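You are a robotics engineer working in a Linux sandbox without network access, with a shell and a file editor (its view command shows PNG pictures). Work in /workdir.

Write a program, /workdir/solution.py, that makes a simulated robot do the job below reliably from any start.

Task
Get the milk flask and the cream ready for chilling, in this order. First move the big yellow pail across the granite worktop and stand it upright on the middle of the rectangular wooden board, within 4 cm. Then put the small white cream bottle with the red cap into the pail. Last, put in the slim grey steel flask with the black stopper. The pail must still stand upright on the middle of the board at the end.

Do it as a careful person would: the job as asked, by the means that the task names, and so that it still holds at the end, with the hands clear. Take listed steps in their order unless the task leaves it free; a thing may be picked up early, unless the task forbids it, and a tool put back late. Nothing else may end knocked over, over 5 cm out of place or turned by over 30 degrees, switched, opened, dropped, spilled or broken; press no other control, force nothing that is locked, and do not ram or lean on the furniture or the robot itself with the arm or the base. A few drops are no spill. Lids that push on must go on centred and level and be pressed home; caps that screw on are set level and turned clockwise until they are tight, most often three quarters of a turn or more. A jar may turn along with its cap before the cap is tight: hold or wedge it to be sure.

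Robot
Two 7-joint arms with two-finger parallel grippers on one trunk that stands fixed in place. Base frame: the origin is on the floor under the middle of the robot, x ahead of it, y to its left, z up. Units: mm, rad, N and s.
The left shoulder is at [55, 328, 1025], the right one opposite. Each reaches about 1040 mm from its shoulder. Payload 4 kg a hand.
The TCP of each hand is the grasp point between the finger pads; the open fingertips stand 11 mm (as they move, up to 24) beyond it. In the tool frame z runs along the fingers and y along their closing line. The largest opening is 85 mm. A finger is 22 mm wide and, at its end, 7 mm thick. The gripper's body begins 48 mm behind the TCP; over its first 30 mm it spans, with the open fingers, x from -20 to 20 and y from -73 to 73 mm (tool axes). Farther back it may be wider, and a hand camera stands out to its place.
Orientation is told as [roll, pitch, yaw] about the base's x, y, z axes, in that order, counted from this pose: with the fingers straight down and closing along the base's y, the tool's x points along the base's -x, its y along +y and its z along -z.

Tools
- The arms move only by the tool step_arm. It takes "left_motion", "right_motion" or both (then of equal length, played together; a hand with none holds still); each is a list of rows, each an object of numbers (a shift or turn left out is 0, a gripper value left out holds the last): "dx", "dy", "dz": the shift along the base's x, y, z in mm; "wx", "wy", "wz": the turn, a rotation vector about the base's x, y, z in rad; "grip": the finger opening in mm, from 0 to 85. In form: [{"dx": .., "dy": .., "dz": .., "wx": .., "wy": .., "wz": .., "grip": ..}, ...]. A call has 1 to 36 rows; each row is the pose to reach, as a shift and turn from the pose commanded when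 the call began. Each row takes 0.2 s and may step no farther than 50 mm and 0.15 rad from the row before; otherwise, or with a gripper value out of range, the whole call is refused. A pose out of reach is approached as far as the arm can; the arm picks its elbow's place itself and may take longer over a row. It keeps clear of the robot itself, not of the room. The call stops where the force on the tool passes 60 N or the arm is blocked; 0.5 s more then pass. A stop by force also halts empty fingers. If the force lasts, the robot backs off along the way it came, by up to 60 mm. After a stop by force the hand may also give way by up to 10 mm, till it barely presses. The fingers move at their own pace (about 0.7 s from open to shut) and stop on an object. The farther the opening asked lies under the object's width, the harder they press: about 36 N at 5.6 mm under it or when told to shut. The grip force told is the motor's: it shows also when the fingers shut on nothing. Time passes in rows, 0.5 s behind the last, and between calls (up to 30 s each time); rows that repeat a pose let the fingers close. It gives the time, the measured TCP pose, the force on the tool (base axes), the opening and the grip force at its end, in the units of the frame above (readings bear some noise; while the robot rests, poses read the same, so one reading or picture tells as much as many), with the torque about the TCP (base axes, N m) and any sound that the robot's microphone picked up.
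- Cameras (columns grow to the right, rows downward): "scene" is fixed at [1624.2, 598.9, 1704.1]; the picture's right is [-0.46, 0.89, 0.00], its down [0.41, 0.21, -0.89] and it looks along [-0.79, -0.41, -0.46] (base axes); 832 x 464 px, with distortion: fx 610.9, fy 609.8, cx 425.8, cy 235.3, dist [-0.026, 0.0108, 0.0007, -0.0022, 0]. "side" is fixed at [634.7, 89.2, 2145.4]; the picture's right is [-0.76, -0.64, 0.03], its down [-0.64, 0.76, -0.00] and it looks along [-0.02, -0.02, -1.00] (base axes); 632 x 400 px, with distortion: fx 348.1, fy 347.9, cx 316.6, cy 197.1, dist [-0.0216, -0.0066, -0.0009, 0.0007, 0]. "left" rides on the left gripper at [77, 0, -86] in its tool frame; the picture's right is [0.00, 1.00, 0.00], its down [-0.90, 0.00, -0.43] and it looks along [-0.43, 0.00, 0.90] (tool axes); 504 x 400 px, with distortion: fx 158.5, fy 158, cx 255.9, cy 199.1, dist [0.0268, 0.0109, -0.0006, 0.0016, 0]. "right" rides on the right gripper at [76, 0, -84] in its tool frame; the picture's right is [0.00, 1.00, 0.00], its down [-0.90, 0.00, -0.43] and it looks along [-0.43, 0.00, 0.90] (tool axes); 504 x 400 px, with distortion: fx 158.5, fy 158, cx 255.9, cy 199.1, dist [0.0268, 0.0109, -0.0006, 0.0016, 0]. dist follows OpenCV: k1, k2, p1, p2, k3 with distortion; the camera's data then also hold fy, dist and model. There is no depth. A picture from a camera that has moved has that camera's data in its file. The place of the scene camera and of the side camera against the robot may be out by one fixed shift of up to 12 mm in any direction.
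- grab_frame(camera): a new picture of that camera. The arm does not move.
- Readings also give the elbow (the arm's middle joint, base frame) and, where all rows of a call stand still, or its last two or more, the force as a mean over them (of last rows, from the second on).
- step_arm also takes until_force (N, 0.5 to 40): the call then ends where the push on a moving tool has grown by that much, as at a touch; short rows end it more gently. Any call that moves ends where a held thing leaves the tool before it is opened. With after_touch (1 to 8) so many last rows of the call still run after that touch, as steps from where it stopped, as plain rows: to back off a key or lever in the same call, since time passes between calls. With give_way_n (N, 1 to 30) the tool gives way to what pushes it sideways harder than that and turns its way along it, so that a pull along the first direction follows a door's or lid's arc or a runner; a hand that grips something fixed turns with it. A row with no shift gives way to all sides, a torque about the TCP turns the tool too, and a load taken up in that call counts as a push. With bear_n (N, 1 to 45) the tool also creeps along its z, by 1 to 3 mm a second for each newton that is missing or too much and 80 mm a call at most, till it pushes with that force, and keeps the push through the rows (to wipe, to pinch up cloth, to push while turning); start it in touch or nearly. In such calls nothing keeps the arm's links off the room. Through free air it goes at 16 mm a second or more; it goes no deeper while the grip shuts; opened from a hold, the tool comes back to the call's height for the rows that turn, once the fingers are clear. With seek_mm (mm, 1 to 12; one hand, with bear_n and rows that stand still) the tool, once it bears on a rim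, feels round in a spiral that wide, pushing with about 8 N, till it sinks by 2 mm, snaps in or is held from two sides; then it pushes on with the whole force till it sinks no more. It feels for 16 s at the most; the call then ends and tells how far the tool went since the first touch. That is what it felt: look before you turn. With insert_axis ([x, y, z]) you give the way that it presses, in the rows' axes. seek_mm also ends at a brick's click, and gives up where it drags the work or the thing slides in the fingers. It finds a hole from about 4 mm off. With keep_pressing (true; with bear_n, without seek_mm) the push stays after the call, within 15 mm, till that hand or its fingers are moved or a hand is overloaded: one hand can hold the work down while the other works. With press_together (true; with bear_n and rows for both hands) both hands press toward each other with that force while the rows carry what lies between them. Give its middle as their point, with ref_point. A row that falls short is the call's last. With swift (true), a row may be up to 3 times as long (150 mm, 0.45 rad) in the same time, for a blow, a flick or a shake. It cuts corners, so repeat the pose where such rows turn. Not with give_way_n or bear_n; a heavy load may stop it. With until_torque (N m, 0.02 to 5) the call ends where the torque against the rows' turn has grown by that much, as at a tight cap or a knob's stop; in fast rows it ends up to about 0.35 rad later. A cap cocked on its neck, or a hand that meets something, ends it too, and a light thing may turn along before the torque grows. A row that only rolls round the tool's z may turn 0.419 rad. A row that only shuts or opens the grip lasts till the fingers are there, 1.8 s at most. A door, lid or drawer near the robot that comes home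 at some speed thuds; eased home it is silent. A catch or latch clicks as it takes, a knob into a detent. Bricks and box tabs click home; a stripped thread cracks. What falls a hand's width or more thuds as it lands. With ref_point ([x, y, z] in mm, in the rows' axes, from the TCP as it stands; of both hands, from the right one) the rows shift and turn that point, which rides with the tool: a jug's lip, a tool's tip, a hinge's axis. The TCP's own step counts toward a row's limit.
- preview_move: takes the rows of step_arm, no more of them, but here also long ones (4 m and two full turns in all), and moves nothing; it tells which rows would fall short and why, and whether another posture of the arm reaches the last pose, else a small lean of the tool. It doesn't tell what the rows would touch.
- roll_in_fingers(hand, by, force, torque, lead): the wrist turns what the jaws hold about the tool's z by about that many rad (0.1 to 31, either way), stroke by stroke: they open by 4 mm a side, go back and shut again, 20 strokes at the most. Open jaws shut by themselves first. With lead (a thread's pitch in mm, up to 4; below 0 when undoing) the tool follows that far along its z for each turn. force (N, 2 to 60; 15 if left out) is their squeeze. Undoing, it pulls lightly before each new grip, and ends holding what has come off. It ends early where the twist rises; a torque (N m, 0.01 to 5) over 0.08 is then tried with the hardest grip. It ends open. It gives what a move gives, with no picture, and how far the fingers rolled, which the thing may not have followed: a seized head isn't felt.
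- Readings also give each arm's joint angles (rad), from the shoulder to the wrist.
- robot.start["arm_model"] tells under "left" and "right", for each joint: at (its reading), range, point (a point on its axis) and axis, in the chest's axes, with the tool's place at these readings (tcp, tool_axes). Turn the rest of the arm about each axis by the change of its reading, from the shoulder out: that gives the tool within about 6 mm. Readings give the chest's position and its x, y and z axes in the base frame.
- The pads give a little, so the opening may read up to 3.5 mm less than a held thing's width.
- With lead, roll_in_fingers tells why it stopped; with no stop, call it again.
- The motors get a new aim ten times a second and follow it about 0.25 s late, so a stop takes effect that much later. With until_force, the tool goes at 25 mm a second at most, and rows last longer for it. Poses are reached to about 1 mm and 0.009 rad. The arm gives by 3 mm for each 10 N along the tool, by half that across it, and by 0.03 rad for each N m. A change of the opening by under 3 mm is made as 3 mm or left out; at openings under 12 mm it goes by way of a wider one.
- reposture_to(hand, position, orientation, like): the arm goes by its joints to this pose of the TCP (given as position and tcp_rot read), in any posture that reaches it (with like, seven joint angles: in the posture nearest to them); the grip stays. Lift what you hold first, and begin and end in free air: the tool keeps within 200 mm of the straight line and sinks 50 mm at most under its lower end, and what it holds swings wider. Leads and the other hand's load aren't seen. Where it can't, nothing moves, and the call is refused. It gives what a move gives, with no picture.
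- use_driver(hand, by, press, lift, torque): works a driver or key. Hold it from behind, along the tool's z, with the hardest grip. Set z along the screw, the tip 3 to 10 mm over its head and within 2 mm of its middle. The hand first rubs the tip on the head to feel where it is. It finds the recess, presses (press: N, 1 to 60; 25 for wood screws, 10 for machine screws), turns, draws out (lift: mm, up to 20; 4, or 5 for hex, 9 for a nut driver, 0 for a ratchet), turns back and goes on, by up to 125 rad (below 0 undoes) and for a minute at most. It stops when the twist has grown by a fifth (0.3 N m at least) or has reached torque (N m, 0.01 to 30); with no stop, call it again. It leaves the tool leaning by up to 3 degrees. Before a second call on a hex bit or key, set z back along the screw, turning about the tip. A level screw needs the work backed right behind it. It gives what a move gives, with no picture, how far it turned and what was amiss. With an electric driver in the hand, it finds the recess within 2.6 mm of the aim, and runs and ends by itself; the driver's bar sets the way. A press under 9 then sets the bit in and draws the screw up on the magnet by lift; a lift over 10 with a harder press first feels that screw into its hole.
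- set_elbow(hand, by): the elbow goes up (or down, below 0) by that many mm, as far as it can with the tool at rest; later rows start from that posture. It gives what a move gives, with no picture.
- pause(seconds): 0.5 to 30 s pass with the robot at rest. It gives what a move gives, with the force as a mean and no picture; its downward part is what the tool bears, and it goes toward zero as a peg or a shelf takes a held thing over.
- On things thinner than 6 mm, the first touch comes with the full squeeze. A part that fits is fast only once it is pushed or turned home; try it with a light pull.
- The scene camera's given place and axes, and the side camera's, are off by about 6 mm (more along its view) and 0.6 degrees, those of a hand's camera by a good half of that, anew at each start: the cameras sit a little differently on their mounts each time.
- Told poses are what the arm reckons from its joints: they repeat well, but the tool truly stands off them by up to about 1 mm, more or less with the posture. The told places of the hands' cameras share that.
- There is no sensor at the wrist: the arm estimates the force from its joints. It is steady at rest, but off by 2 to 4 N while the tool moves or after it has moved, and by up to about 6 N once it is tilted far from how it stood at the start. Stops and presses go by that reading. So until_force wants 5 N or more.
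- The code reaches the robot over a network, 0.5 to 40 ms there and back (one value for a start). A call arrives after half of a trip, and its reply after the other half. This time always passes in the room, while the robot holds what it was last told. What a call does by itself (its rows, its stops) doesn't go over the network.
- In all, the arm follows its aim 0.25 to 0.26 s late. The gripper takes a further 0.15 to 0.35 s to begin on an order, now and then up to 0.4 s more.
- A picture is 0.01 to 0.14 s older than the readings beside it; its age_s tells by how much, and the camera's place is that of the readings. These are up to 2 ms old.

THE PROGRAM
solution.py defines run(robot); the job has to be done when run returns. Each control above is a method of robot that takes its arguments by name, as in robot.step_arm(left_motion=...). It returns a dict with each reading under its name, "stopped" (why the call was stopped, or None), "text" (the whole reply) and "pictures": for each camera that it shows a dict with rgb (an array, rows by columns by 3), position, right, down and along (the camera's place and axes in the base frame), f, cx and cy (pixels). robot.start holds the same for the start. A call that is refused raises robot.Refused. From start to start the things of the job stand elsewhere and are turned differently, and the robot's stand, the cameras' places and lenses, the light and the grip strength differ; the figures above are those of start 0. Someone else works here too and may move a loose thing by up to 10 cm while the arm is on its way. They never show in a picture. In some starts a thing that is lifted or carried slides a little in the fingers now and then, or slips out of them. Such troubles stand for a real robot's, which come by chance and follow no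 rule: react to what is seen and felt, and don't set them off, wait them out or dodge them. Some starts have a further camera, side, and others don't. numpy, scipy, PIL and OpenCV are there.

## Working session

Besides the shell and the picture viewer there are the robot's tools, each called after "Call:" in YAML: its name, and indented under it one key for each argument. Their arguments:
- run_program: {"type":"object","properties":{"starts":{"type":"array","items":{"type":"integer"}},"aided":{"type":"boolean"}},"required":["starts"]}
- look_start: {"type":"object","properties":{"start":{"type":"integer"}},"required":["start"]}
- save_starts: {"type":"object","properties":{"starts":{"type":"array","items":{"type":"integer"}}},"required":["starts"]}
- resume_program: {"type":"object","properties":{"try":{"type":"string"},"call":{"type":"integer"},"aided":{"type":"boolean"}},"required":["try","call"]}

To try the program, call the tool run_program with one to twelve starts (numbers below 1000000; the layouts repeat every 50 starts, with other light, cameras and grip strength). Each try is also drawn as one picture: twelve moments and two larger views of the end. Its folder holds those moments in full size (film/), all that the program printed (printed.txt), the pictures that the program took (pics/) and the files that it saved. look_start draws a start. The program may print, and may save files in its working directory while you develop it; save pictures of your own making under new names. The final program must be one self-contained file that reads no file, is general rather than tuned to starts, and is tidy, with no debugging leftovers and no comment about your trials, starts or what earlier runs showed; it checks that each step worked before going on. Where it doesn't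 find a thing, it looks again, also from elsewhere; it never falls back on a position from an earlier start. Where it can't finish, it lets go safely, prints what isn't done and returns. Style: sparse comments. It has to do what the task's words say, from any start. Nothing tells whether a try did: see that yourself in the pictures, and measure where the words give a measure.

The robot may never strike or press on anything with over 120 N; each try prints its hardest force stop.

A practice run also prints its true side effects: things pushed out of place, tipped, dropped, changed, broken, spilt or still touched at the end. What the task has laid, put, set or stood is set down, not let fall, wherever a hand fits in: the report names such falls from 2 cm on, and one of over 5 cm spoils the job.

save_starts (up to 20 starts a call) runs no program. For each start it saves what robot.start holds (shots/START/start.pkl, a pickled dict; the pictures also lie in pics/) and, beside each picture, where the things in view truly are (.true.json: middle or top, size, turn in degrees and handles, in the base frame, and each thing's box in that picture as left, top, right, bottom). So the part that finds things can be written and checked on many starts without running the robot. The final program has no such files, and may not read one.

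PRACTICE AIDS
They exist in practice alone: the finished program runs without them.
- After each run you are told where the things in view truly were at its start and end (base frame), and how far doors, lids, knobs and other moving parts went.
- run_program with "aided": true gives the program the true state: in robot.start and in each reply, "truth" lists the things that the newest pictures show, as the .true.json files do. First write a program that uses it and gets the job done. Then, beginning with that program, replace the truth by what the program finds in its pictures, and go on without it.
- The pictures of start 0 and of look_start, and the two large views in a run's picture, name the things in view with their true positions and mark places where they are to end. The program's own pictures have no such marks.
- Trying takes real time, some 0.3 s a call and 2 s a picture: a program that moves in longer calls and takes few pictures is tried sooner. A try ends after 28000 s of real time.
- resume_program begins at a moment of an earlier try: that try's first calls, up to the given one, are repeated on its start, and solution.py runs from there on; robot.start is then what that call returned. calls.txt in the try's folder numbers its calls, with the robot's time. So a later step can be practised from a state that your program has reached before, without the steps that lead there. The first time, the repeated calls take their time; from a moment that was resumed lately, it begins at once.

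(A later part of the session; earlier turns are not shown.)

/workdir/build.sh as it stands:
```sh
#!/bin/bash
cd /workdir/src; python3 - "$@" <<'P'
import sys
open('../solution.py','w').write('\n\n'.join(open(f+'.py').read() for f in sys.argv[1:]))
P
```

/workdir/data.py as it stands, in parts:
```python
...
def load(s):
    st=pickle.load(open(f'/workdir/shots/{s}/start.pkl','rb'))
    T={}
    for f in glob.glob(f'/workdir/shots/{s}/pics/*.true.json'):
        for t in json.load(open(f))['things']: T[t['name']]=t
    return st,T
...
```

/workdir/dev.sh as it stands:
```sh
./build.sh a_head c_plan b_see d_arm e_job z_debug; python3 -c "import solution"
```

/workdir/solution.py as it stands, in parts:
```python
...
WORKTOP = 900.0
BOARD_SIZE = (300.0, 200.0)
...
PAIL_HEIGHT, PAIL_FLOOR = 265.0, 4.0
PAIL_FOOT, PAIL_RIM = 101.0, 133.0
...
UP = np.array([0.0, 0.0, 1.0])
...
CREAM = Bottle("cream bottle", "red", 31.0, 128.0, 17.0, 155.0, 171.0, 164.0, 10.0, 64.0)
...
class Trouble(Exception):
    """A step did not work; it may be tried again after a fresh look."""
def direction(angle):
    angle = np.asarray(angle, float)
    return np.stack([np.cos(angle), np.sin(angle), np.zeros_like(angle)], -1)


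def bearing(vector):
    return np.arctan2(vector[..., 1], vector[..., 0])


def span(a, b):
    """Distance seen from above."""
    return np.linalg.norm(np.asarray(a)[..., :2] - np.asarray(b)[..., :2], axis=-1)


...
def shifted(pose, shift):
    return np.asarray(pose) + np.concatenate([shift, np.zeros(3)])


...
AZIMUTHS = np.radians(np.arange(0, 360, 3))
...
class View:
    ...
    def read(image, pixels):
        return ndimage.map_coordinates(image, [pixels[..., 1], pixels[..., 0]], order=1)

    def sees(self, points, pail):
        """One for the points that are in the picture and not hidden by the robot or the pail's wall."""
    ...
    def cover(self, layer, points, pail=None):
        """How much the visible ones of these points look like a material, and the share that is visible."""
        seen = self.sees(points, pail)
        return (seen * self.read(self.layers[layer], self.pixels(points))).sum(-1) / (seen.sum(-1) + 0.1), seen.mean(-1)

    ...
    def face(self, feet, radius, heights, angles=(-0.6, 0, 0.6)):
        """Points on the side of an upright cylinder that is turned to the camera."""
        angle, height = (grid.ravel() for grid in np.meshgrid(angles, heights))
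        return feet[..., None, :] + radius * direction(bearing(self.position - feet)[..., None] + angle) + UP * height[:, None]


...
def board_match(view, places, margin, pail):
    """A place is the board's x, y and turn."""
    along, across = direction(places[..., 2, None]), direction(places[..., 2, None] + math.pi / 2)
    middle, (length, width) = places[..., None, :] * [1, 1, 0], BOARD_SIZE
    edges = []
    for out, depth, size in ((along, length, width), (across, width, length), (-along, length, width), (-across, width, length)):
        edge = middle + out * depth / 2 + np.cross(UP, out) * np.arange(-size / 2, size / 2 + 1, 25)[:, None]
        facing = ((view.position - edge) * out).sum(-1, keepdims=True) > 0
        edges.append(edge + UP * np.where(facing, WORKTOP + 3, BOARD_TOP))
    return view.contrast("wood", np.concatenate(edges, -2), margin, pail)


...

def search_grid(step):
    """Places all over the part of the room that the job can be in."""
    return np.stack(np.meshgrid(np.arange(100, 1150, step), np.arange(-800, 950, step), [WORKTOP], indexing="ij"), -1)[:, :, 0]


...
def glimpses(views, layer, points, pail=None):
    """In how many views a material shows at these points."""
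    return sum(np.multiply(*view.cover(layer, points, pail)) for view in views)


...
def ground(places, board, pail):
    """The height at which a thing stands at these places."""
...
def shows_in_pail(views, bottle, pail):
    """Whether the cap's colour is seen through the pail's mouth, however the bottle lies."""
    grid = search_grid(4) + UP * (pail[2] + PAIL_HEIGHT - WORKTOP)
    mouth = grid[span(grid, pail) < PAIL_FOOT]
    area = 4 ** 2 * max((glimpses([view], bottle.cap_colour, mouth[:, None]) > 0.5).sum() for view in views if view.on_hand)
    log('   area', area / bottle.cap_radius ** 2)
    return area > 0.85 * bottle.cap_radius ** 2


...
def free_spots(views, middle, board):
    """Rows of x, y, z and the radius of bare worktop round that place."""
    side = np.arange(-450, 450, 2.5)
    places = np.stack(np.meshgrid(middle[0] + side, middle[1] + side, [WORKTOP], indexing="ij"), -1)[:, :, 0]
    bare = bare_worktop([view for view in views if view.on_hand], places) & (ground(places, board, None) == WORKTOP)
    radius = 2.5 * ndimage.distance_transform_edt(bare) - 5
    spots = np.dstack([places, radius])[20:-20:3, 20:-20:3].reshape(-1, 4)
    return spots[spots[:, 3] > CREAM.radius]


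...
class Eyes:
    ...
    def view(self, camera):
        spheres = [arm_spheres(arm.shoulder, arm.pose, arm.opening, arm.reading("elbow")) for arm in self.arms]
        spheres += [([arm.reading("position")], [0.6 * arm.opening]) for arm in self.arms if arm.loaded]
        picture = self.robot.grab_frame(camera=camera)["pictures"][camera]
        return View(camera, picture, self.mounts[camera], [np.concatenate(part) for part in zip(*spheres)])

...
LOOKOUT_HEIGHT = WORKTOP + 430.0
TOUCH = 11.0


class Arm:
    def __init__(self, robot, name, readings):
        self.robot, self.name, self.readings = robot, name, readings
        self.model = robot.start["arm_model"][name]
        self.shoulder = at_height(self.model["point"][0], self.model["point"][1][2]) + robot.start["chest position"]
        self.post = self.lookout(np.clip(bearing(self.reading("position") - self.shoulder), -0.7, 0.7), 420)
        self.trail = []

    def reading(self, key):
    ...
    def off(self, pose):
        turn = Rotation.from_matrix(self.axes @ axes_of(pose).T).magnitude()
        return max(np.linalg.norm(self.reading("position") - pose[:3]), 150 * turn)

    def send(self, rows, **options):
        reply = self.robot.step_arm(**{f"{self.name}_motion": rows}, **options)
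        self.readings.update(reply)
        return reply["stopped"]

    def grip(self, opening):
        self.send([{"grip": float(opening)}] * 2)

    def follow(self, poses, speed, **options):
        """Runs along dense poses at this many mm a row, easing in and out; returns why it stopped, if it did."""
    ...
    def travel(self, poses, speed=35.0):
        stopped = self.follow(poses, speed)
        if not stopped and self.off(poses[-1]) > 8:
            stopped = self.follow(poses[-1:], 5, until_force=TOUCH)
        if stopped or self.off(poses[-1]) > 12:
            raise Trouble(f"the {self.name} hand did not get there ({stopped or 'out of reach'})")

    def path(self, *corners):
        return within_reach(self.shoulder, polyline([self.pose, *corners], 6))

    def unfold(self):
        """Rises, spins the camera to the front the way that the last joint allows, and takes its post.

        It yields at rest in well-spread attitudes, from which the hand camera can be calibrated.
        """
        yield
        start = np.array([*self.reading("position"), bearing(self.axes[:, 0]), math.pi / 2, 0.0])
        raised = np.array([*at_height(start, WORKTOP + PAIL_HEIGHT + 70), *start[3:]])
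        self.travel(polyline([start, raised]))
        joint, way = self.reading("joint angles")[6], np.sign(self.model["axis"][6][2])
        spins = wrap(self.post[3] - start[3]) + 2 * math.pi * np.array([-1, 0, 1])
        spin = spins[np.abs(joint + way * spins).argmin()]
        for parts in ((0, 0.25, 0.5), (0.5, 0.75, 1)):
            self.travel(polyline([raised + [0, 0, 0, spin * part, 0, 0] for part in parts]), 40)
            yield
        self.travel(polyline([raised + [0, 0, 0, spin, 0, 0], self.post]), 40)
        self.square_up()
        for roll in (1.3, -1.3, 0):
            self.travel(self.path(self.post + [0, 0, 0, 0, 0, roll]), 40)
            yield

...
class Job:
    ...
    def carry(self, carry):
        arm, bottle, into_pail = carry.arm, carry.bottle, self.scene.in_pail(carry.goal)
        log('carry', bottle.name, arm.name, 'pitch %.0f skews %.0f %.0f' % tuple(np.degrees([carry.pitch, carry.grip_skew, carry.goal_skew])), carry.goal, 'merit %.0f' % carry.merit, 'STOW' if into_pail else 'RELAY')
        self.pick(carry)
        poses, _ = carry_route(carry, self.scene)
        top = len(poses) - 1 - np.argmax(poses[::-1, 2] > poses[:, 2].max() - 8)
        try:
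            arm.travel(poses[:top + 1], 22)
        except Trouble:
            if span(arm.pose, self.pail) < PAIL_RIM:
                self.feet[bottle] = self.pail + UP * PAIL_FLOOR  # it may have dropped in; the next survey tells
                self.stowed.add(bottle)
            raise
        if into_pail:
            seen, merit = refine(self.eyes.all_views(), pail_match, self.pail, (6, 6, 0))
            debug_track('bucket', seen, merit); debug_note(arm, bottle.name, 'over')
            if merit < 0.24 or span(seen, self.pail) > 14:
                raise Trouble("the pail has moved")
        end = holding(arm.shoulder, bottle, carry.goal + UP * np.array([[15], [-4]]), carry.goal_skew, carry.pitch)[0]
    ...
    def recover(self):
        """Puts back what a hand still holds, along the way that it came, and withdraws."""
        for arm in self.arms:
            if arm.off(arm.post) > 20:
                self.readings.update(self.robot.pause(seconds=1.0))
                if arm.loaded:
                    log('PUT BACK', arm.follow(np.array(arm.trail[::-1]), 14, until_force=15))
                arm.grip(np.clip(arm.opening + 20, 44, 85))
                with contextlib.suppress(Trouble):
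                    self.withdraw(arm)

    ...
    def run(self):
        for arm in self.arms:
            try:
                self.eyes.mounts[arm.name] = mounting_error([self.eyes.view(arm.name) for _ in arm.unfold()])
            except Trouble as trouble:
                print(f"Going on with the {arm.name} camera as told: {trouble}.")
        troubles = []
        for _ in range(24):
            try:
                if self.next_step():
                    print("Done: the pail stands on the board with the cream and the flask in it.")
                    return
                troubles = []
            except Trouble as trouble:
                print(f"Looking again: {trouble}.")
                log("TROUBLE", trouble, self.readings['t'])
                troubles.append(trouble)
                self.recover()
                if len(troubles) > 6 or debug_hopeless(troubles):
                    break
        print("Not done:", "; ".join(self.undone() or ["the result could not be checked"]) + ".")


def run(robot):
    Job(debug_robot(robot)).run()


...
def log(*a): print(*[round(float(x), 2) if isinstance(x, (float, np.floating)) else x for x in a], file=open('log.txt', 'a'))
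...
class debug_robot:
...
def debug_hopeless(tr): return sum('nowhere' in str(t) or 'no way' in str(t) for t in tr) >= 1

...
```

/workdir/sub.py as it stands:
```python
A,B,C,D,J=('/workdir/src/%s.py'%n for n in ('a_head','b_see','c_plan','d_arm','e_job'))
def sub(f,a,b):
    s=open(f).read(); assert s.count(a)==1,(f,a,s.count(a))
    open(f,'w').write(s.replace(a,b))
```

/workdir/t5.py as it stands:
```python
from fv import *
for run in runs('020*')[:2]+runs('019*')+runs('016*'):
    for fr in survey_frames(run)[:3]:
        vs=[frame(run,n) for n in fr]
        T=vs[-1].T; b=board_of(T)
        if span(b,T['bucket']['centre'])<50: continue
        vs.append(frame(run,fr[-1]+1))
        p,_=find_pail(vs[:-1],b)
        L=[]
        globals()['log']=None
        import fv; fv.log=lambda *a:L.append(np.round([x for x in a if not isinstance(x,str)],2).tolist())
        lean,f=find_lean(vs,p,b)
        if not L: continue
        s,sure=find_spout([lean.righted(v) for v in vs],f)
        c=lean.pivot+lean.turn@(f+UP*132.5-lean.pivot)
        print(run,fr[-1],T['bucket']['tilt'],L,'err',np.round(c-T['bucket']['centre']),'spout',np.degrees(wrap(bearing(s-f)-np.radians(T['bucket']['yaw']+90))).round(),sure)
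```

```bash
cd /workdir; grep -vE "vote|lead" runs/022_start131/log.txt | sed 's/bucke \[.*woode.*cream/cream/' | cut -c1-150 | sed -n '12,52p'; ls runs/022_start131/ runs/022_start131/film | head -40 | tr '\n' ' '; sed -n 60,75p runs/022_start131/calls.txt
```

```text
SURVEY f27 t123 off 19 cream [ 711. -198.] e[-2. -0.] steel [ 866. -362.] e[-2. -1.]
carry cream bottle left pitch 47 skews 0 -6 [903.1  65.3 920. ] merit 17 STOW
    track f28 cream [-1.  0.] 0.98
    track f29 cream [-1.  0.] 0.98
    track f30 cream [-0.  0.] 0.98
    track f31 cream [-0. -0.] 0.8
    stopped: stopped in row 6 (left hand): the held thing left the tool; the commanded pose is now the 
TROUBLE the left hand did not get there (stopped in row 6 (left hand): the held thing left the tool; the commanded pose is now the measured one) 142.6
SURVEY f35 t161 off 19 cream [ 713. -197.] e[-2. -1.] steel [ 866. -362.] e[-2. -1.]
carry cream bottle left pitch 47 skews 0 -6 [903.2  65.2 920. ] merit 17 STOW
    track f36 cream [-0. -0.] 0.98
    track f37 cream [0. 0.] 0.98
    track f38 cream [-0. -0.] 0.98
    track f39 cream [ 0. -0.] 0.8
    stopped: stopped in row 6 (left hand): the held thing left the tool; the commanded pose is now the 
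TROUBLE the left hand did not get there (stopped in row 6 (left hand): the held thing left the tool; the commanded pose is now the measured one) 180.2
SURVEY f43 t198 off 19 cream [ 721. -196.] e[-1.  0.] steel [ 866. -362.] e[-2. -1.]
carry cream bottle left pitch 47 skews 0 -6 [903.1  65.2 920. ] merit 17 STOW
    track f44 cream [-0.  1.] 0.98
    track f45 cream [-0.  1.] 0.98
    track f46 cream [-1.  1.] 0.98
    track f47 cream [-0.  0.] 0.81
    stopped: stopped in row 7 (left hand): the held thing left the tool; the commanded pose is now the 
TROUBLE the left hand did not get there (stopped in row 7 (left hand): the held thing left the tool; the commanded pose is now the measured one) 219.0
SURVEY f51 t237 off 19 cream [ 719. -197.] e[-2. -0.] steel [ 866. -362.] e[-2. -1.]
carry cream bottle left pitch 47 skews 0 -6 [903.  65. 920.] merit 17 STOW
    track f52 cream [-1.  1.] 0.98
    track f53 cream [-1.  1.] 0.98
    track f54 cream [-0.  1.] 0.98
    track f55 cream [0. 0.] 0.81
TROUBLE injected drop 269.0
   area 1.0
SURVEY f59 t289 off 18 cream [877. 112.] e[ 19. -27.] TILT90 steel [ 867. -362.] e[-1. -1.]
TROUBLE there is no way to get at the steel flask 308.9
runs/022_start131/: bare063.png calls.txt f001.pkl f002.pkl f003.pkl f004.pkl f005.pkl f006.pkl f007.pkl f008.pkl f009.pkl f010.pkl f011.pkl f012.pkl f013.pkl f014.pkl f015.pkl f016.pkl f017.pkl f018.pkl f019.pkl f020.pkl f021.pkl f022.pkl f023.pkl f024.pkl f025.pkl f026.pkl f027.pkl f028.pkl f029.pkl f030.pkl f031.pkl f032.pkl f033.pkl f034.pkl f035.pkl f036.pkl f037.pkl 60 121.1 s grab_frame
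61 123.3 s step_arm
62 130.3 s step_arm
63 134.3 s step_arm
64 134.3 s grab_frame
65 136.3 s step_arm
66 136.3 s grab_frame
67 137.9 s step_arm
68 137.9 s grab_frame
69 139.7 s step_arm
70 139.8 s grab_frame
71 141.2 s step_arm
72 142.6 s step_arm
73 144.2 s pause
74 145.7 s step_arm
75 148.6 s step_arm
```

```bash
cd /workdir && ./dev.sh && cat >> solution.py <<'E'

def run(robot):
    def show(r):
        g = robot.grab_frame(camera='left')
        t = [t for t in g['truth'] if t['name'] == 'cream bottle']
        print(r['t'], r['left_position'][2], 'op', r['left_opening'], 'gf', r['left_grip_force'], 'F', r['left_contact_force'], [(x['centre'], x['tilt'], x['foot_top_z']) for x in t], (r.get('stopped') or '')[:60])
    show(robot.start)
    for k in range(9):
        show(robot.step_arm(left_motion=[dict(dz=5), dict(dz=10)]))
E
```

```text
(no output)
```

Call:
resume_program:
  try: "022_start131"
  call: 71
  aided: true

```text
start 131: the program ran to its end; ended at 151 s after 19 calls; force stops 0; side effects: none; picture: runs/023_start131/film.png
truly, at the start (base frame, mm): bucket middle [650.0, 337.0, 1032.0], turned -135.0 degrees; wooden board middle [896.0, 109.0, 908.0], turned -129.0 degrees; cream bottle middle [713.0, -198.0, 984.0], turned 179.0 degrees; pail top [650.0, 337.0, 904.0], turned -135.0 degrees; steel flask middle [868.0, -361.0, 1017.0], turned 63.0 degrees; bucket handle middle [555.0, 430.0, 1138.0], turned to 93.0 degrees (shut 93.0, open -93.0); oven temperature knob middle [466.0, -411.0, 792.0], turned to 0.0 degrees (shut 0.0, open 255.0); black scarf middle [229.0, 613.0, 946.0], its own corners [[216.0, 794.0, 903.0], [104.0, 625.0, 846.0], [241.0, 492.0, 851.0], [399.0, 597.0, 906.0]], 46% lying open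; lid middle [713.0, -198.0, 1063.0], turned 179.0 degrees; oven function knob middle [369.0, -509.0, 792.0], turned to 0.0 degrees (shut 0.0, open 120.0); oven timer knob middle [560.0, -316.0, 792.0], turned to 0.0 degrees (shut 0.0, open 240.0); front left burner knob middle [273.0, -606.0, 792.0], turned to 0.0 degrees (shut 0.0, open 180.0)
truly, at the end (base frame, mm): bucket middle [878.0, 112.0, 1048.0], turned -175.0 degrees; wooden board middle [896.0, 109.0, 908.0], turned -129.0 degrees; cream bottle middle [714.0, -196.0, 984.0], turned 177.0 degrees; pail top [878.0, 112.0, 920.0], turned -175.0 degrees; steel flask middle [868.0, -361.0, 1017.0], turned 63.0 degrees; lid middle [714.0, -196.0, 1063.0], turned 177.0 degrees; steel flask stopper middle [868.0, -361.0, 1127.0], turned 63.0 degrees; kettle plug middle [967.0, -68.0, 921.0], turned -45.0 degrees; kettle cord middle [998.0, -197.0, 904.0]; thermos jug stopper middle [1083.0, -348.0, 1192.0], turned 90.0 degrees; oven timer knob middle [560.0, -316.0, 792.0], turned to 0.0 degrees (shut 0.0, open 240.0); thermos jug middle [1083.0, -323.0, 1050.0], turned 90.0 degrees; kettle switch middle [1062.0, -30.0, 938.0], turned to 0.0 degrees (shut 0.0, open 14.0)
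truly, parts that move: bucket handle turns from 93 (shut) to -93 (open) degrees: 93 at the start, 93 to 93 on the way, 93 at the end; oven temperature knob turns from 0 (shut) to 255 (open) degrees: 0 at the start, 0 to 0 on the way, 0 at the end; oven function knob turns from 0 (shut) to 120 (open) degrees: 0 at the start, 0 to 0 on the way, 0 at the end; oven timer knob turns from 0 (shut) to 240 (open) degrees: 0 at the start, 0 to 0 on the way, 0 at the end; front left burner knob turns from 0 (shut) to 180 (open) degrees: 0 at the start, 0 to 0 on the way, 0 at the end; kettle switch turns from 0 (shut) to 14 (open) degrees: 0 at the start, 0 to 0 on the way, 0 at the end; kettle lid turns from 0 (shut) to 82 (open) degrees: -0 at the start, -0 to -0 on the way, -0 at the end
141.2 1071.3 op 33.2 gf 22.7 F [0.4, 0.6, 1.3] [([713.0, -198.0, 984.0], 0, [900.0, 1068.0])] 
142.3 1083.5 op 33.6 gf 22.5 F [-0.4, -0.9, 2.2] [([711.0, -201.0, 984.0], 1, [900.0, 1069.0])] 
143.4 1095.9 op 32.8 gf 1.9 F [-0.7, 1.5, 3.5] [([714.0, -197.0, 984.0], 0, [900.0, 1068.0])] 
144.6 1098.9 op 0.0 gf 17.5 F [0.9, 0.2, 0.3] [([710.0, -202.0, 986.0], 5, [898.0, 1073.0])] stopped in row 1 (left hand): the held thing left the tool; 
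145.6 1108.7 op 0.0 gf 17.2 F [0.6, -0.2, 0.2] [([714.0, -196.0, 984.0], 0, [900.0, 1068.0])] 
146.5 1118.5 op 0.0 gf 17.1 F [-0.2, -0.5, 0.7] [([714.0, -196.0, 984.0], 0, [900.0, 1068.0])] 
147.5 1128.9 op 0.0 gf 17.8 F [0.5, -0.1, 1.1] [([714.0, -196.0, 984.0], 0, [900.0, 1068.0])] 
148.5 1138.2 op 0.0 gf 17.6 F [0.0, 0.4, 0.4] [([714.0, -196.0, 984.0], 0, [900.0, 1068.0])] 
149.4 1148.6 op 0.0 gf 17.4 F [0.9, -0.1, 1.0] [([714.0, -196.0, 984.0], 0, [900.0, 1068.0])] 
150.5 1158.5 op 0.0 gf 17.1 F [0.6, 0.5, 0.2] [([714.0, -196.0, 984.0], 0, [900.0, 1068.0])]
```

```bash
cd /workdir && python3 - <<'E'
from sub import *
sub(J,'self.feet[bottle] = self.pail + UP * PAIL_FLOOR  # it may','self.feet[bottle] = carry.goal  # it may')
sub(J,'            if span(arm.pose, self.pail) < PAIL_RIM:\n','            if into_pail and span(arm.pose, self.pail) < PAIL_RIM:\n')
sub(B,'return area > 0.85 * bottle.cap_radius ** 2','return area > (80 if bottle == CREAM else 1500)')
sub(D,'''        stopped = self.follow(poses, speed)
        if not stopped and''','''        loaded = self.loaded
        stopped = self.follow(poses, speed)
        if loaded and self.opening < 3:
            raise Trouble(f"the load slipped out of the {self.name} hand")
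        if not stopped and''')
E
cat > final.py <<'E'
import re
parts=[open(f'/workdir/src/{n}.py').read().strip('\n') for n in ('a_head','c_plan','b_see','d_arm','e_job')]
s='\n\n\n'.join(parts)+'\n'
s=s.replace(' or debug_hopeless(troubles)','').replace('debug_robot(robot)','robot')
s=''.join(l for l in s.splitlines(True) if not re.match(r'\s*(log|debug_\w+)\(',l))
assert 'debug' not in s and 'TRUTH' not in s and 'log(' not in s
open('/workdir/solution.py','w').write(s)
E
python3 final.py; python3 -c "import solution"; wc solution.py; awk 'length>120{print FILENAME": "FNR": "length}' solution.py; python3 -m pyflakes solution.py 2>&1 | head; python3 - <<'E'
import glob,pickle
g=[]
for r in glob.glob('/workdir/runs/0[12][0-9]_*'):
    v=[]
    for f in glob.glob(r+'/f0[2-4]*.pkl'):
        d=pickle.load(open(f,'rb'))['readings']
        v+=[d[h+'_grip_force'] for h in('left','right') if d[h+'_grip_force']>3]
    if v: g.append((min(v),max(v)))
print(sorted(g))
E
sed -n '/^# -* the job/,$p' solution.py
```

```text
 1327  8007 65643 solution.py
solution.py: 370: 121
solution.py: 616: 128
solution.py: 625: 123
solution.py: 636: 127
solution.py: 649: 129
solution.py: 664: 122
solution.py: 698: 127
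solution.py: 774: 129
solution.py: 808: 126
solution.py: 841: 124
solution.py: 988: 121
python3.13: No module named pyflakes
[(20.1, 21.0), (21.3, 22.2), (21.5, 21.5), (22.2, 22.8), (23.0, 23.0), (25.6, 25.6), (25.6, 26.4), (27.0, 27.0), (27.2, 27.2), (27.2, 27.9), (28.8, 28.9), (29.1, 29.1), (29.6, 29.9), (30.4, 30.4), (31.1, 31.8), (31.5, 31.5), (35.4, 35.7), (35.6, 35.9), (35.6, 36.0), (38.1, 38.1), (38.5, 39.2), (38.8, 39.1), (39.2, 39.8), (39.3, 40.9), (40.2, 40.7), (40.5, 40.8), (40.5, 41.1), (43.6, 44.4), (44.9, 44.9), (44.9, 45.0), (45.1, 45.1)]
# ---------------------------------------------------------------- the job

class Job:
    def __init__(self, robot):
        self.robot = robot
        self.readings = dict(robot.start)
        self.arms = [Arm(robot, name, self.readings) for name in HANDS]
        self.eyes = Eyes(robot, self.arms)
        self.views = []
        self.board = self.pail = None
        self.feet = {}
        self.stowed = set()
        self.fallen = False  # a bottle is in the pail but was not seen standing
        self.corrections = 0
        self.relays = {CREAM: 0, FLASK: 0}

    @property
    def scene(self):
        return Scene(self.pail, dict(self.feet))

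    def nearest_arm(self, place):
        return min(self.arms, key=lambda arm: span(arm.shoulder, place))

    def pail_goal(self):
        """The board's middle, or a little short of it where the arm could not reach into the pail there."""
        shoulder = self.nearest_arm(self.board).shoulder
        short = np.interp(span(shoulder, self.board), [830, 870, 930], [0, 20, 29])
        return at_height(self.board, BOARD_TOP) - short * direction(bearing(self.board - shoulder))

    def pail_placed(self):
        shoulder = self.nearest_arm(self.board).shoulder
        too_far = span(shoulder, self.pail) > max(span(shoulder, self.pail_goal()), 845) + 10
        fussy = self.corrections < 1 and not self.stowed
        return span(self.pail, self.board) < (35 if fussy else 38) and not (too_far and fussy)

    def look_at(self, arm, place, stand_off=170, sides=(0,)):
        """Adds views of a place, taken from above the things on the worktop."""
        distance = np.clip(span(place, arm.shoulder) - stand_off, 370, 680)
        for side in sides:
            arm.fly(arm.lookout(bearing(place - arm.shoulder) + side / distance, distance))
            self.views.append(self.eyes.view(arm.name))
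        arm.park()

    def seek(self, name, finder, last_seen=None):
        """Tries the views at hand, then adds views from elsewhere until the finder is sure."""
        guess, sure = finder(self.views)
        places = [place for place in (last_seen, guess, self.board) if place is not None]
        looks = [(self.nearest_arm(place), place, side) for side in (0, -120, 120) for place in places]
        looks += [(arm, arm.post[:3], side) for side in (-200, 200) for arm in self.arms]
        while not sure:
            if not looks:
                raise Trouble(f"the {name} is nowhere to be seen standing")
            arm, place, side = looks.pop(0)
            self.look_at(arm, place, sides=(side,))
            guess, sure = finder(self.views)
        return guess

    def locate(self, bottle, views):
        for within in (PAIL_FOOT, math.inf) if bottle in self.stowed else (math.inf,):
            foot, sure = find_bottle(views, bottle, self.board, self.pail, within)
            if sure:
                return foot, True
        if bottle in self.stowed and shows_in_pail(views, bottle, self.pail):
            self.fallen = True
            return self.feet[bottle], True
        return foot, False

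    def survey(self):
        self.views, self.fallen = self.eyes.all_views(), False
        pail = self.seek("pail", lambda views: find_pail(views, self.board), self.pail)
        for bottle in self.stowed:
            self.feet[bottle] = self.feet[bottle] + pail - self.pail
        self.pail = pail
        self.eyes.align(self.views, pail)
        self.board = self.seek("board", lambda views: find_board(views, pail, self.board), self.board)
        if self.stowed:
            self.look_at(self.nearest_arm(pail), pail)
        for bottle in (CREAM, FLASK):
            self.feet[bottle] = self.seek(bottle.name, functools.partial(self.locate, bottle), self.feet.get(bottle))
        self.stowed = {bottle for bottle, foot in self.feet.items() if self.scene.in_pail(foot)}

    def find_spots(self, bottle):
        """Free places on the worktop near the board, no farther back than the board is."""
        place = (self.board + self.feet[bottle]) / 2
        for arm in self.arms:
            if span(arm.shoulder, place) < REACH + WRIST:
                self.look_at(arm, place, 320, (-90, 60))
        spots = free_spots(self.views, place, self.board)
        depth = np.min([span(np.vstack([spots[:, :3], self.board]), arm.shoulder) for arm in self.arms], axis=0)
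        return spots[depth[:-1] < max(depth[-1], 800) + 40]

    def grip_pail(self, haul, foot, lean):
        arm = haul.arm
        arm.grip(50)
        for height in (130, 55, 0):
            above = height * (UP + PAIL_TAPER * direction(haul.azimuth))
            pose = lean.tilted(haul.pose(foot + above, haul.azimuth))
            if height > 100:
                arm.fly(pose)
            else:
                arm.follow(arm.path(pose), 14, until_force=TOUCH)
            seen, merit = refine([lean.righted(self.eyes.view(arm.name))], pail_match, foot, (6, 6, 0))
            if merit < 0.24 or span(seen, foot) > 13:
                raise Trouble("the pail has moved")
            if arm.pose[2] > pose[2] + 6:
                raise Trouble("the fingers did not get over the pail's rim")
            foot = foot + (seen - foot) * 0.4 * (height > 0)
        arm.grip(0)
        arm.trail = [arm.pose]
        if not 3 < arm.opening < 18:
            raise Trouble("the fingers missed the pail's rim")
        return foot + UP * np.linalg.norm(lean.turn[2, :2]) * 2 * PAIL_FOOT

    def move_pail(self):
        self.corrections += span(self.pail, self.board) < 40
        self.look_at(self.nearest_arm(self.board), self.board, 230)
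        self.board = self.seek("board", lambda views: find_board(views, self.pail, self.board), self.board)
        lean, foot = find_lean(self.views, self.pail, self.board)
        spout = self.seek("pail's spout", lambda views: find_spout([lean.righted(view) for view in views], foot), foot)
        goal = self.pail_goal()
        outside = {bottle: foot for bottle, foot in self.feet.items() if bottle not in self.stowed}
        haul = plan_haul(self.arms, foot, bearing(spout - foot), goal, outside)
        arm, foot = haul.arm, self.grip_pail(haul, foot, lean)
        lift = PAIL_LIFT / 2 if FLASK in self.stowed else PAIL_LIFT  # a full pail would hang too crooked
        hanging = [*at_height(foot, WORKTOP + lift), haul.azimuth]
        arm.travel(arm.path(*[haul.pose(place, haul.azimuth, True) for place in (foot + 14 * UP, hanging[:3])]), 10)
        for _ in range(3):
            goal = self.pail_goal()
            way = np.linspace(hanging, [*at_height(goal, hanging[2]), haul.goal_azimuth], 20)
            arm.travel(within_reach(arm.shoulder, [haul.pose(step[:3], step[3], True) for step in way]), 18)
            hanging = way[-1]
            board, sure = find_board(self.eyes.all_views(), hanging[:3], self.board)
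            if not sure or span(board, self.board) < 20:
                break
            self.board = board
        down = haul.pose(goal, haul.goal_azimuth)
        arm.travel(arm.path(haul.pose(goal + 16 * UP, haul.goal_azimuth, True), shifted(down, 8 * UP)), 8)
        arm.follow(arm.path(shifted(down, -9 * UP)), 3, until_force=TOUCH)
        arm.grip(44)
        clear = shifted(down, 25 * UP)
        arm.travel(arm.path(clear, backed_off(clear, 70)), 15)
        arm.park()

    def pick(self, carry):
        arm, bottle = carry.arm, carry.bottle
        foot, match = self.feet[bottle], functools.partial(cap_match, bottle=bottle, pail=self.pail)
        arm.grip(bottle.opening)
        for back in (150, 90, 45, 0):
            pose = backed_off(holding(arm.shoulder, bottle, foot, carry.grip_skew, carry.pitch)[0], back)
            if back > 100:
                arm.fly(pose)
            else:
                arm.travel(arm.path(pose), 15)
            seen, merit = refine([self.eyes.view(arm.name)], match, foot, (5, 5, 0))
            if merit < 0.3 or span(seen, foot) > (18 if back else 9):
                raise Trouble(f"the {bottle.name} has moved")
            foot = seen if back else foot
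        self.feet[bottle] = foot
        arm.grip(0)
        arm.trail = [arm.pose]
        if abs(arm.opening - 2 * bottle.cap_radius + 1) > 6:
            raise Trouble(f"the fingers missed the {bottle.name}")
        feet = polyline([foot, foot + UP * LIFT], 5)
        arm.travel(holding(arm.shoulder, bottle, feet, carry.grip_skew, carry.pitch)[0], 12)

    def carry(self, carry):
        arm, bottle, into_pail = carry.arm, carry.bottle, self.scene.in_pail(carry.goal)
        self.pick(carry)
        poses, _ = carry_route(carry, self.scene)
        top = len(poses) - 1 - np.argmax(poses[::-1, 2] > poses[:, 2].max() - 8)
        try:
            arm.travel(poses[:top + 1], 22)
        except Trouble:
            if into_pail and span(arm.pose, self.pail) < PAIL_RIM:
                self.feet[bottle] = carry.goal  # it may have dropped in; the next survey tells
                self.stowed.add(bottle)
            raise
        if into_pail:
            seen, merit = refine(self.eyes.all_views(), pail_match, self.pail, (6, 6, 0))
            if merit < 0.24 or span(seen, self.pail) > 14:
                raise Trouble("the pail has moved")
        end = holding(arm.shoulder, bottle, carry.goal + UP * np.array([[15], [-4]]), carry.goal_skew, carry.pitch)[0]
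        if not arm.follow(np.vstack([poses[top:], end[:1]]), 14, until_force=TOUCH):
            arm.follow(end[1:], 3, until_force=TOUCH)
        hover = carry.goal[2] - ground(carry.goal, self.board, self.pail)
        if arm.loaded and arm.off(end[1]) > (75 if self.fallen and into_pail else np.clip(50 - hover, 8, 30)):
            raise Trouble(f"the {bottle.name} met something on its way down")
        arm.grip(min(2 * bottle.cap_radius + 18, 85))
        self.feet[bottle] = carry.goal
        if into_pail:
            self.stowed.add(bottle)
        else:
            self.relays[bottle] += 1
        self.withdraw(arm)

    def withdraw(self, arm):
        """Draws the opened hand back by the way that leaves the most room."""
        ways = [arm.path(backed_off(arm.pose, 150, steeper)) for steeper in (0.2, 0.5, 0.8)]
        room = [worth(self.scene.arm_gap(arm.shoulder, way, arm.opening)).mean() for way in ways]
        arm.travel(ways[np.argmax(room - np.array([0, 0.2, 0.4]))], 18)
        arm.park()

    def plan(self, bottle, later):
        follower = FLASK if bottle == CREAM and FLASK not in self.stowed else None
        return plan_bottle(self.arms, bottle, follower, lambda: self.find_spots(bottle), self.scene, later,
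                           6 * self.relays[bottle])

    def early_carry(self):
        """The Carry, if any, that fetches a bottle from where the pail is about to block the way to it."""
        goal = self.pail_goal()
        for bottle, foot in self.feet.items():
            if span(foot, goal) < 300 and bottle not in self.stowed and not self.relays[bottle]:
                later = Scene(goal + 10 * direction(bearing(foot - goal)), dict(self.feet))
                carry = self.plan(bottle, later)
                if not later.in_pail(carry.goal):
                    return carry
        return None

    def next_step(self):
        """Looks, and does the first thing that is still to do; true once all is done."""
        self.survey()
        if not self.pail_placed():
            carry = self.early_carry()
            if carry:
                self.carry(carry)
            else:
                self.move_pail()
            return False
        for bottle in (CREAM, FLASK):
            if bottle not in self.stowed:
                self.carry(self.plan(bottle, self.scene))
                return False
        return True

    def recover(self):
        """Puts back what a hand still holds, along the way that it came, and withdraws."""
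        for arm in self.arms:
            if arm.off(arm.post) > 20:
                self.readings.update(self.robot.pause(seconds=1.0))
                if arm.loaded:
                arm.grip(np.clip(arm.opening + 20, 44, 85))
                with contextlib.suppress(Trouble):
                    self.withdraw(arm)

    def undone(self):
        placed = self.board is not None and span(self.pail, self.board) < 40
        return ["the pail is not on the middle of the board"] * (not placed) + [
            f"the {bottle.name} is not in the pail" for bottle in (CREAM, FLASK) if bottle not in self.stowed]

    def run(self):
        for arm in self.arms:
            try:
                self.eyes.mounts[arm.name] = mounting_error([self.eyes.view(arm.name) for _ in arm.unfold()])
            except Trouble as trouble:
                print(f"Going on with the {arm.name} camera as told: {trouble}.")
        troubles = []
        for _ in range(24):
            try:
                if self.next_step():
                    print("Done: the pail stands on the board with the cream and the flask in it.")
                    return
                troubles = []
            except Trouble as trouble:
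                print(f"Looking again: {trouble}.")
                troubles.append(trouble)
                self.recover()
                if len(troubles) > 6:
                    break
        print("Not done:", "; ".join(self.undone() or ["the result could not be checked"]) + ".")


def run(robot):
    Job(robot).run()Traceback (most recent call last):
  File "<string>", line 1, in <module>
    import solution
  File "/workdir/solution.py", line 1295
    arm.grip(np.clip(arm.opening + 20, 44, 85))
    ^^^
IndentationError: expected an indented block after 'if' statement on line 1294
```

```bash
cd /workdir && python3 - <<'E'
from sub import *
sub(J,"                    log('PUT BACK', arm.follow(np.array(arm.trail[::-1]), 14, until_force=15))\n","                    arm.put_back()\n")
sub(J,'"""Puts back what a hand still holds, along the way that it came, and withdraws."""','"""Puts back what a hand still holds, lets go and withdraws."""')
sub(D,'''    def unfold(self):''','''    def put_back(self):
        """Sets the load down where it was gripped: by the way that it came, or else from above."""
        trail = np.array(self.trail[::-1])
        if self.follow(trail, 14, until_force=TOUCH + 4) and self.off(trail[-1]) > 30:
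            high = shifted(self.pose, 30 * UP)
            self.follow(self.path(high, shifted(trail[-1], (high - trail[-1])[2] * UP)), 14)
            self.follow(self.path(trail[-1]), 14, until_force=TOUCH + 4)

    def unfold(self):''')
sub(D,'''        self.send([{"grip": float(opening)}] * 2)
''','''        self.send([{"grip": float(opening)}] * 2)
        self.trail = [self.pose]
''')
sub(D,"        self.trail = []\n","        self.trail = [self.pose]  # the poses passed since the fingers last moved\n")
s=open(J).read().replace("        arm.trail = [arm.pose]\n",""); open(J,'w').write(s)
sub(J,'''        troubles = []
        for _ in range(24):''','''        failures = 0
        for _ in range(30):''')
sub(J,'''                troubles = []
            except Trouble as trouble:''','''                failures = 0
            except (Trouble, self.robot.Refused) as trouble:''')
sub(J,'''                troubles.append(trouble)
                self.recover()
                if len(troubles) > 6 or debug_hopeless(troubles):''','''                failures += 1
                self.recover()
                if failures > 7 or debug_hopeless([trouble]):''')
sub(J,'''        hover = carry.goal[2] - ground(carry.goal, self.board, self.pail)
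        if arm.loaded and arm.off(end[1]) > (75 if self.fallen and into_pail else np.clip(50 - hover, 8, 30)):
''','''        hover = carry.goal[2] - ground(carry.goal, self.board, self.pail)
        leeway = 2.4 * CREAM.radius if self.fallen and into_pail else np.clip(50 - hover, 8, 30)
        if arm.loaded and arm.off(end[1]) > leeway:
''')
sub(J,'''        arm = haul.arm
        arm.grip(50)
''','''        """Returns the lowest place of the foot at which the pail can be held level."""
        arm = haul.arm
        arm.grip(50)
''')
E
sed -i "s/ or debug_hopeless(troubles)/ or debug_hopeless([trouble])/" final.py; python3 final.py; python3 -c "import solution"; awk 'length>120{print FNR": "$0}' solution.py; cat > lint.py <<'E'
import ast,re,collections
s=open('/workdir/solution.py').read(); t=ast.parse(s)
words=collections.Counter(re.findall(r'\w+',s))
for n in ast.walk(t):
    names=[]
    if isinstance(n,(ast.FunctionDef,ast.ClassDef)): names=[n.name]
    elif isinstance(n,ast.Name) and isinstance(n.ctx,ast.Store): names=[n.id]
    elif isinstance(n,ast.alias): names=[n.asname or n.name]
    elif isinstance(n,ast.Attribute) and isinstance(n.ctx,ast.Store): names=[n.attr]
    for x in names:
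        if words[x]<2: print('unused',x)
    if isinstance(n,ast.FunctionDef):
        st={m.id for m in ast.walk(n) if isinstance(m,ast.Name) and isinstance(m.ctx,ast.Store)}|{a.arg for a in n.args.args}
        ld={m.id for m in ast.walk(n) if isinstance(m,ast.Name) and isinstance(m.ctx,ast.Load)}
        if st-ld-{'_'}: print(n.name,st-ld-{'_'})
E
python3 lint.py
```

```text
370:     """Carries to spread-out free spots of the worktop, the most hopeful first; a spot is x, y, z and its free radius."""
616:         seen = self.sees((loop + np.roll(loop, -1, -2)) / 2, pail) * self.read(self.clear, inner) * self.read(self.clear, outer)
625:         half = np.arccos(np.clip((r1 - shrink * r0) / ((1 - shrink) * span(self.position, feet) + 1e-6), -1, 1))[..., None]
636:         return feet[..., None, :] + radius * direction(bearing(self.position - feet)[..., None] + angle) + UP * height[:, None]
649:     for out, depth, size in ((along, length, width), (across, width, length), (-along, length, width), (-across, width, length)):
664:     filled, _ = view.cover(bottle.cap_colour, view.face(feet, bottle.cap_radius / 2, [bottle.height - 3], range(6)), pail)
698:     return np.stack(np.meshgrid(np.arange(100, 1150, step), np.arange(-800, 950, step), [WORKTOP], indexing="ij"), -1)[:, :, 0]
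774:         return (sharp * view.read(edge, np.stack(np.broadcast_arrays(outline - radii[0], np.arange(len(AZIMUTHS))), -1))).sum(-1)
808:     turned = place + UP * math.pi / 2 + np.ptp(BOARD_SIZE) / 2 ** 0.5 * direction(place[2] + np.arange(1, 8, 2) * math.pi / 4)
841:     area = 4 ** 2 * max((glimpses([view], bottle.cap_colour, mouth[:, None]) > 0.5).sum() for view in views if view.on_hand)
989:             rows = [dict(zip(("dx", "dy", "dz", "wx", "wy", "wz"), row)) for row in np.hstack([shifts, swings]).tolist()]
```

```bash
cd /workdir && python3 - <<'E'
from sub import *
sub(C,'"""Carries to spread-out free spots of the worktop, the most hopeful first; a spot is x, y, z and its free radius."""','"""Carries to spread-out spots of the worktop (x, y, z, free radius), the most hopeful first."""')
sub(B,'''        seen = self.sees((loop + np.roll(loop, -1, -2)) / 2, pail) * self.read(self.clear, inner) * self.read(self.clear, outer)
''','''        seen = self.sees((loop + np.roll(loop, -1, -2)) / 2, pail)
        seen = seen * self.read(self.clear, inner) * self.read(self.clear, outer)
''')
sub(B,'''        half = np.arccos(np.clip((r1 - shrink * r0) / ((1 - shrink) * span(self.position, feet) + 1e-6), -1, 1))[..., None]
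''','''        apart = (1 - shrink) * span(self.position, feet) + 1e-6
        half = np.arccos(np.clip((r1 - shrink * r0) / apart, -1, 1))[..., None]
''')
sub(B,'''        return feet[..., None, :] + radius * direction(bearing(self.position - feet)[..., None] + angle) + UP * height[:, None]
''','''        out = direction(bearing(self.position - feet)[..., None] + angle)
        return feet[..., None, :] + radius * out + UP * height[:, None]
''')
sub(B,'''    along, across = direction(places[..., 2, None]), direction(places[..., 2, None] + math.pi / 2)
    middle, (length, width) = places[..., None, :] * [1, 1, 0], BOARD_SIZE
    edges = []
    for out, depth, size in ((along, length, width), (across, width, length), (-along, length, width), (-across, width, length)):
''','''    middle, edges = places[..., None, :] * [1, 1, 0], []
    for side in range(4):
        out, (depth, size) = direction(places[..., 2, None] + side * math.pi / 2), np.roll(BOARD_SIZE, side)
''')
sub(B,'''    filled, _ = view.cover(bottle.cap_colour, view.face(feet, bottle.cap_radius / 2, [bottle.height - 3], range(6)), pail)
''','''    crown = view.face(feet, bottle.cap_radius / 2, [bottle.height - 3], range(6))
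    filled, _ = view.cover(bottle.cap_colour, crown, pail)
''')
sub(B,'''def search_grid(step):
    """Places all over the part of the room that the job can be in."""
    return np.stack(np.meshgrid(np.arange(100, 1150, step), np.arange(-800, 950, step), [WORKTOP], indexing="ij"), -1)[:, :, 0]
''','''def worktop_grid(xs, ys):
    return np.stack(np.meshgrid(xs, ys, [WORKTOP], indexing="ij"), -1)[:, :, 0]


def search_grid(step):
    """Places all over the part of the room that the arms reach."""
    return worktop_grid(np.arange(100, 1150, step), np.arange(-800, 950, step))
''')
sub(B,'''np.stack(np.meshgrid(middle[0] + side, middle[1] + side, [WORKTOP], indexing="ij"), -1)[:, :, 0]''','worktop_grid(middle[0] + side, middle[1] + side)')
sub(B,'''        return (sharp * view.read(edge, np.stack(np.broadcast_arrays(outline - radii[0], np.arange(len(AZIMUTHS))), -1))).sum(-1)
''','''        cells = np.stack(np.broadcast_arrays(outline - radii[0], np.arange(len(AZIMUTHS))), -1)
        return (sharp * view.read(edge, cells)).sum(-1)
''')
sub(B,'''    turned = place + UP * math.pi / 2 + np.ptp(BOARD_SIZE) / 2 ** 0.5 * direction(place[2] + np.arange(1, 8, 2) * math.pi / 4)
''','''    diagonals = direction(place[2] + np.radians([45, 135, 225, 315]))
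    turned = place + [0, 0, math.pi / 2] + np.ptp(BOARD_SIZE) / math.sqrt(2) * diagonals
''')
sub(B,'''    area = 4 ** 2 * max((glimpses([view], bottle.cap_colour, mouth[:, None]) > 0.5).sum() for view in views if view.on_hand)
''','''    counts = [(glimpses([view], bottle.cap_colour, mouth[:, None]) > 0.5).sum() for view in views if view.on_hand]
    area = 4 ** 2 * max(counts)
''')
sub(D,'''            rows = [dict(zip(("dx", "dy", "dz", "wx", "wy", "wz"), row)) for row in np.hstack([shifts, swings]).tolist()]
''','''            rows = [dict(zip(ROW_KEYS, row)) for row in np.hstack([shifts, swings]).tolist()]
''')
sub(D,'TOUCH = 11.0\n','TOUCH = 11.0\nROW_KEYS = ("dx", "dy", "dz", "wx", "wy", "wz")\n')
E
python3 final.py; python3 -c "import solution"; awk 'length>120{print FNR": "$0}' solution.py; python3 lint.py; cp solution.py solution_final_v1.py; python3 t5.py | cut -c1-200
```

```text
020_124 24 6 [[0.08, 0.66, 0.52], [0.11, 0.69, 0.66], [0.14, 0.69, 0.69], [42.41]] err [-0. -2.  1.] spout 0.0 True
020_124 32 6 [[0.08, 0.62, 0.5], [0.11, 0.67, 0.62], [0.14, 0.65, 0.67], [36.39]] err [-0. -2.  1.] spout 0.0 True
020_126 22 6 [[0.08, 0.66, 0.43], [0.11, 0.74, 0.66], [0.14, 0.76, 0.74], [22.52]] err [-1. -4.  1.] spout 0.0 True
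020_126 29 6 [[0.08, 0.65, 0.43], [0.11, 0.73, 0.65], [0.14, 0.75, 0.73], [22.06]] err [-1. -4.  1.] spout 0.0 True
```

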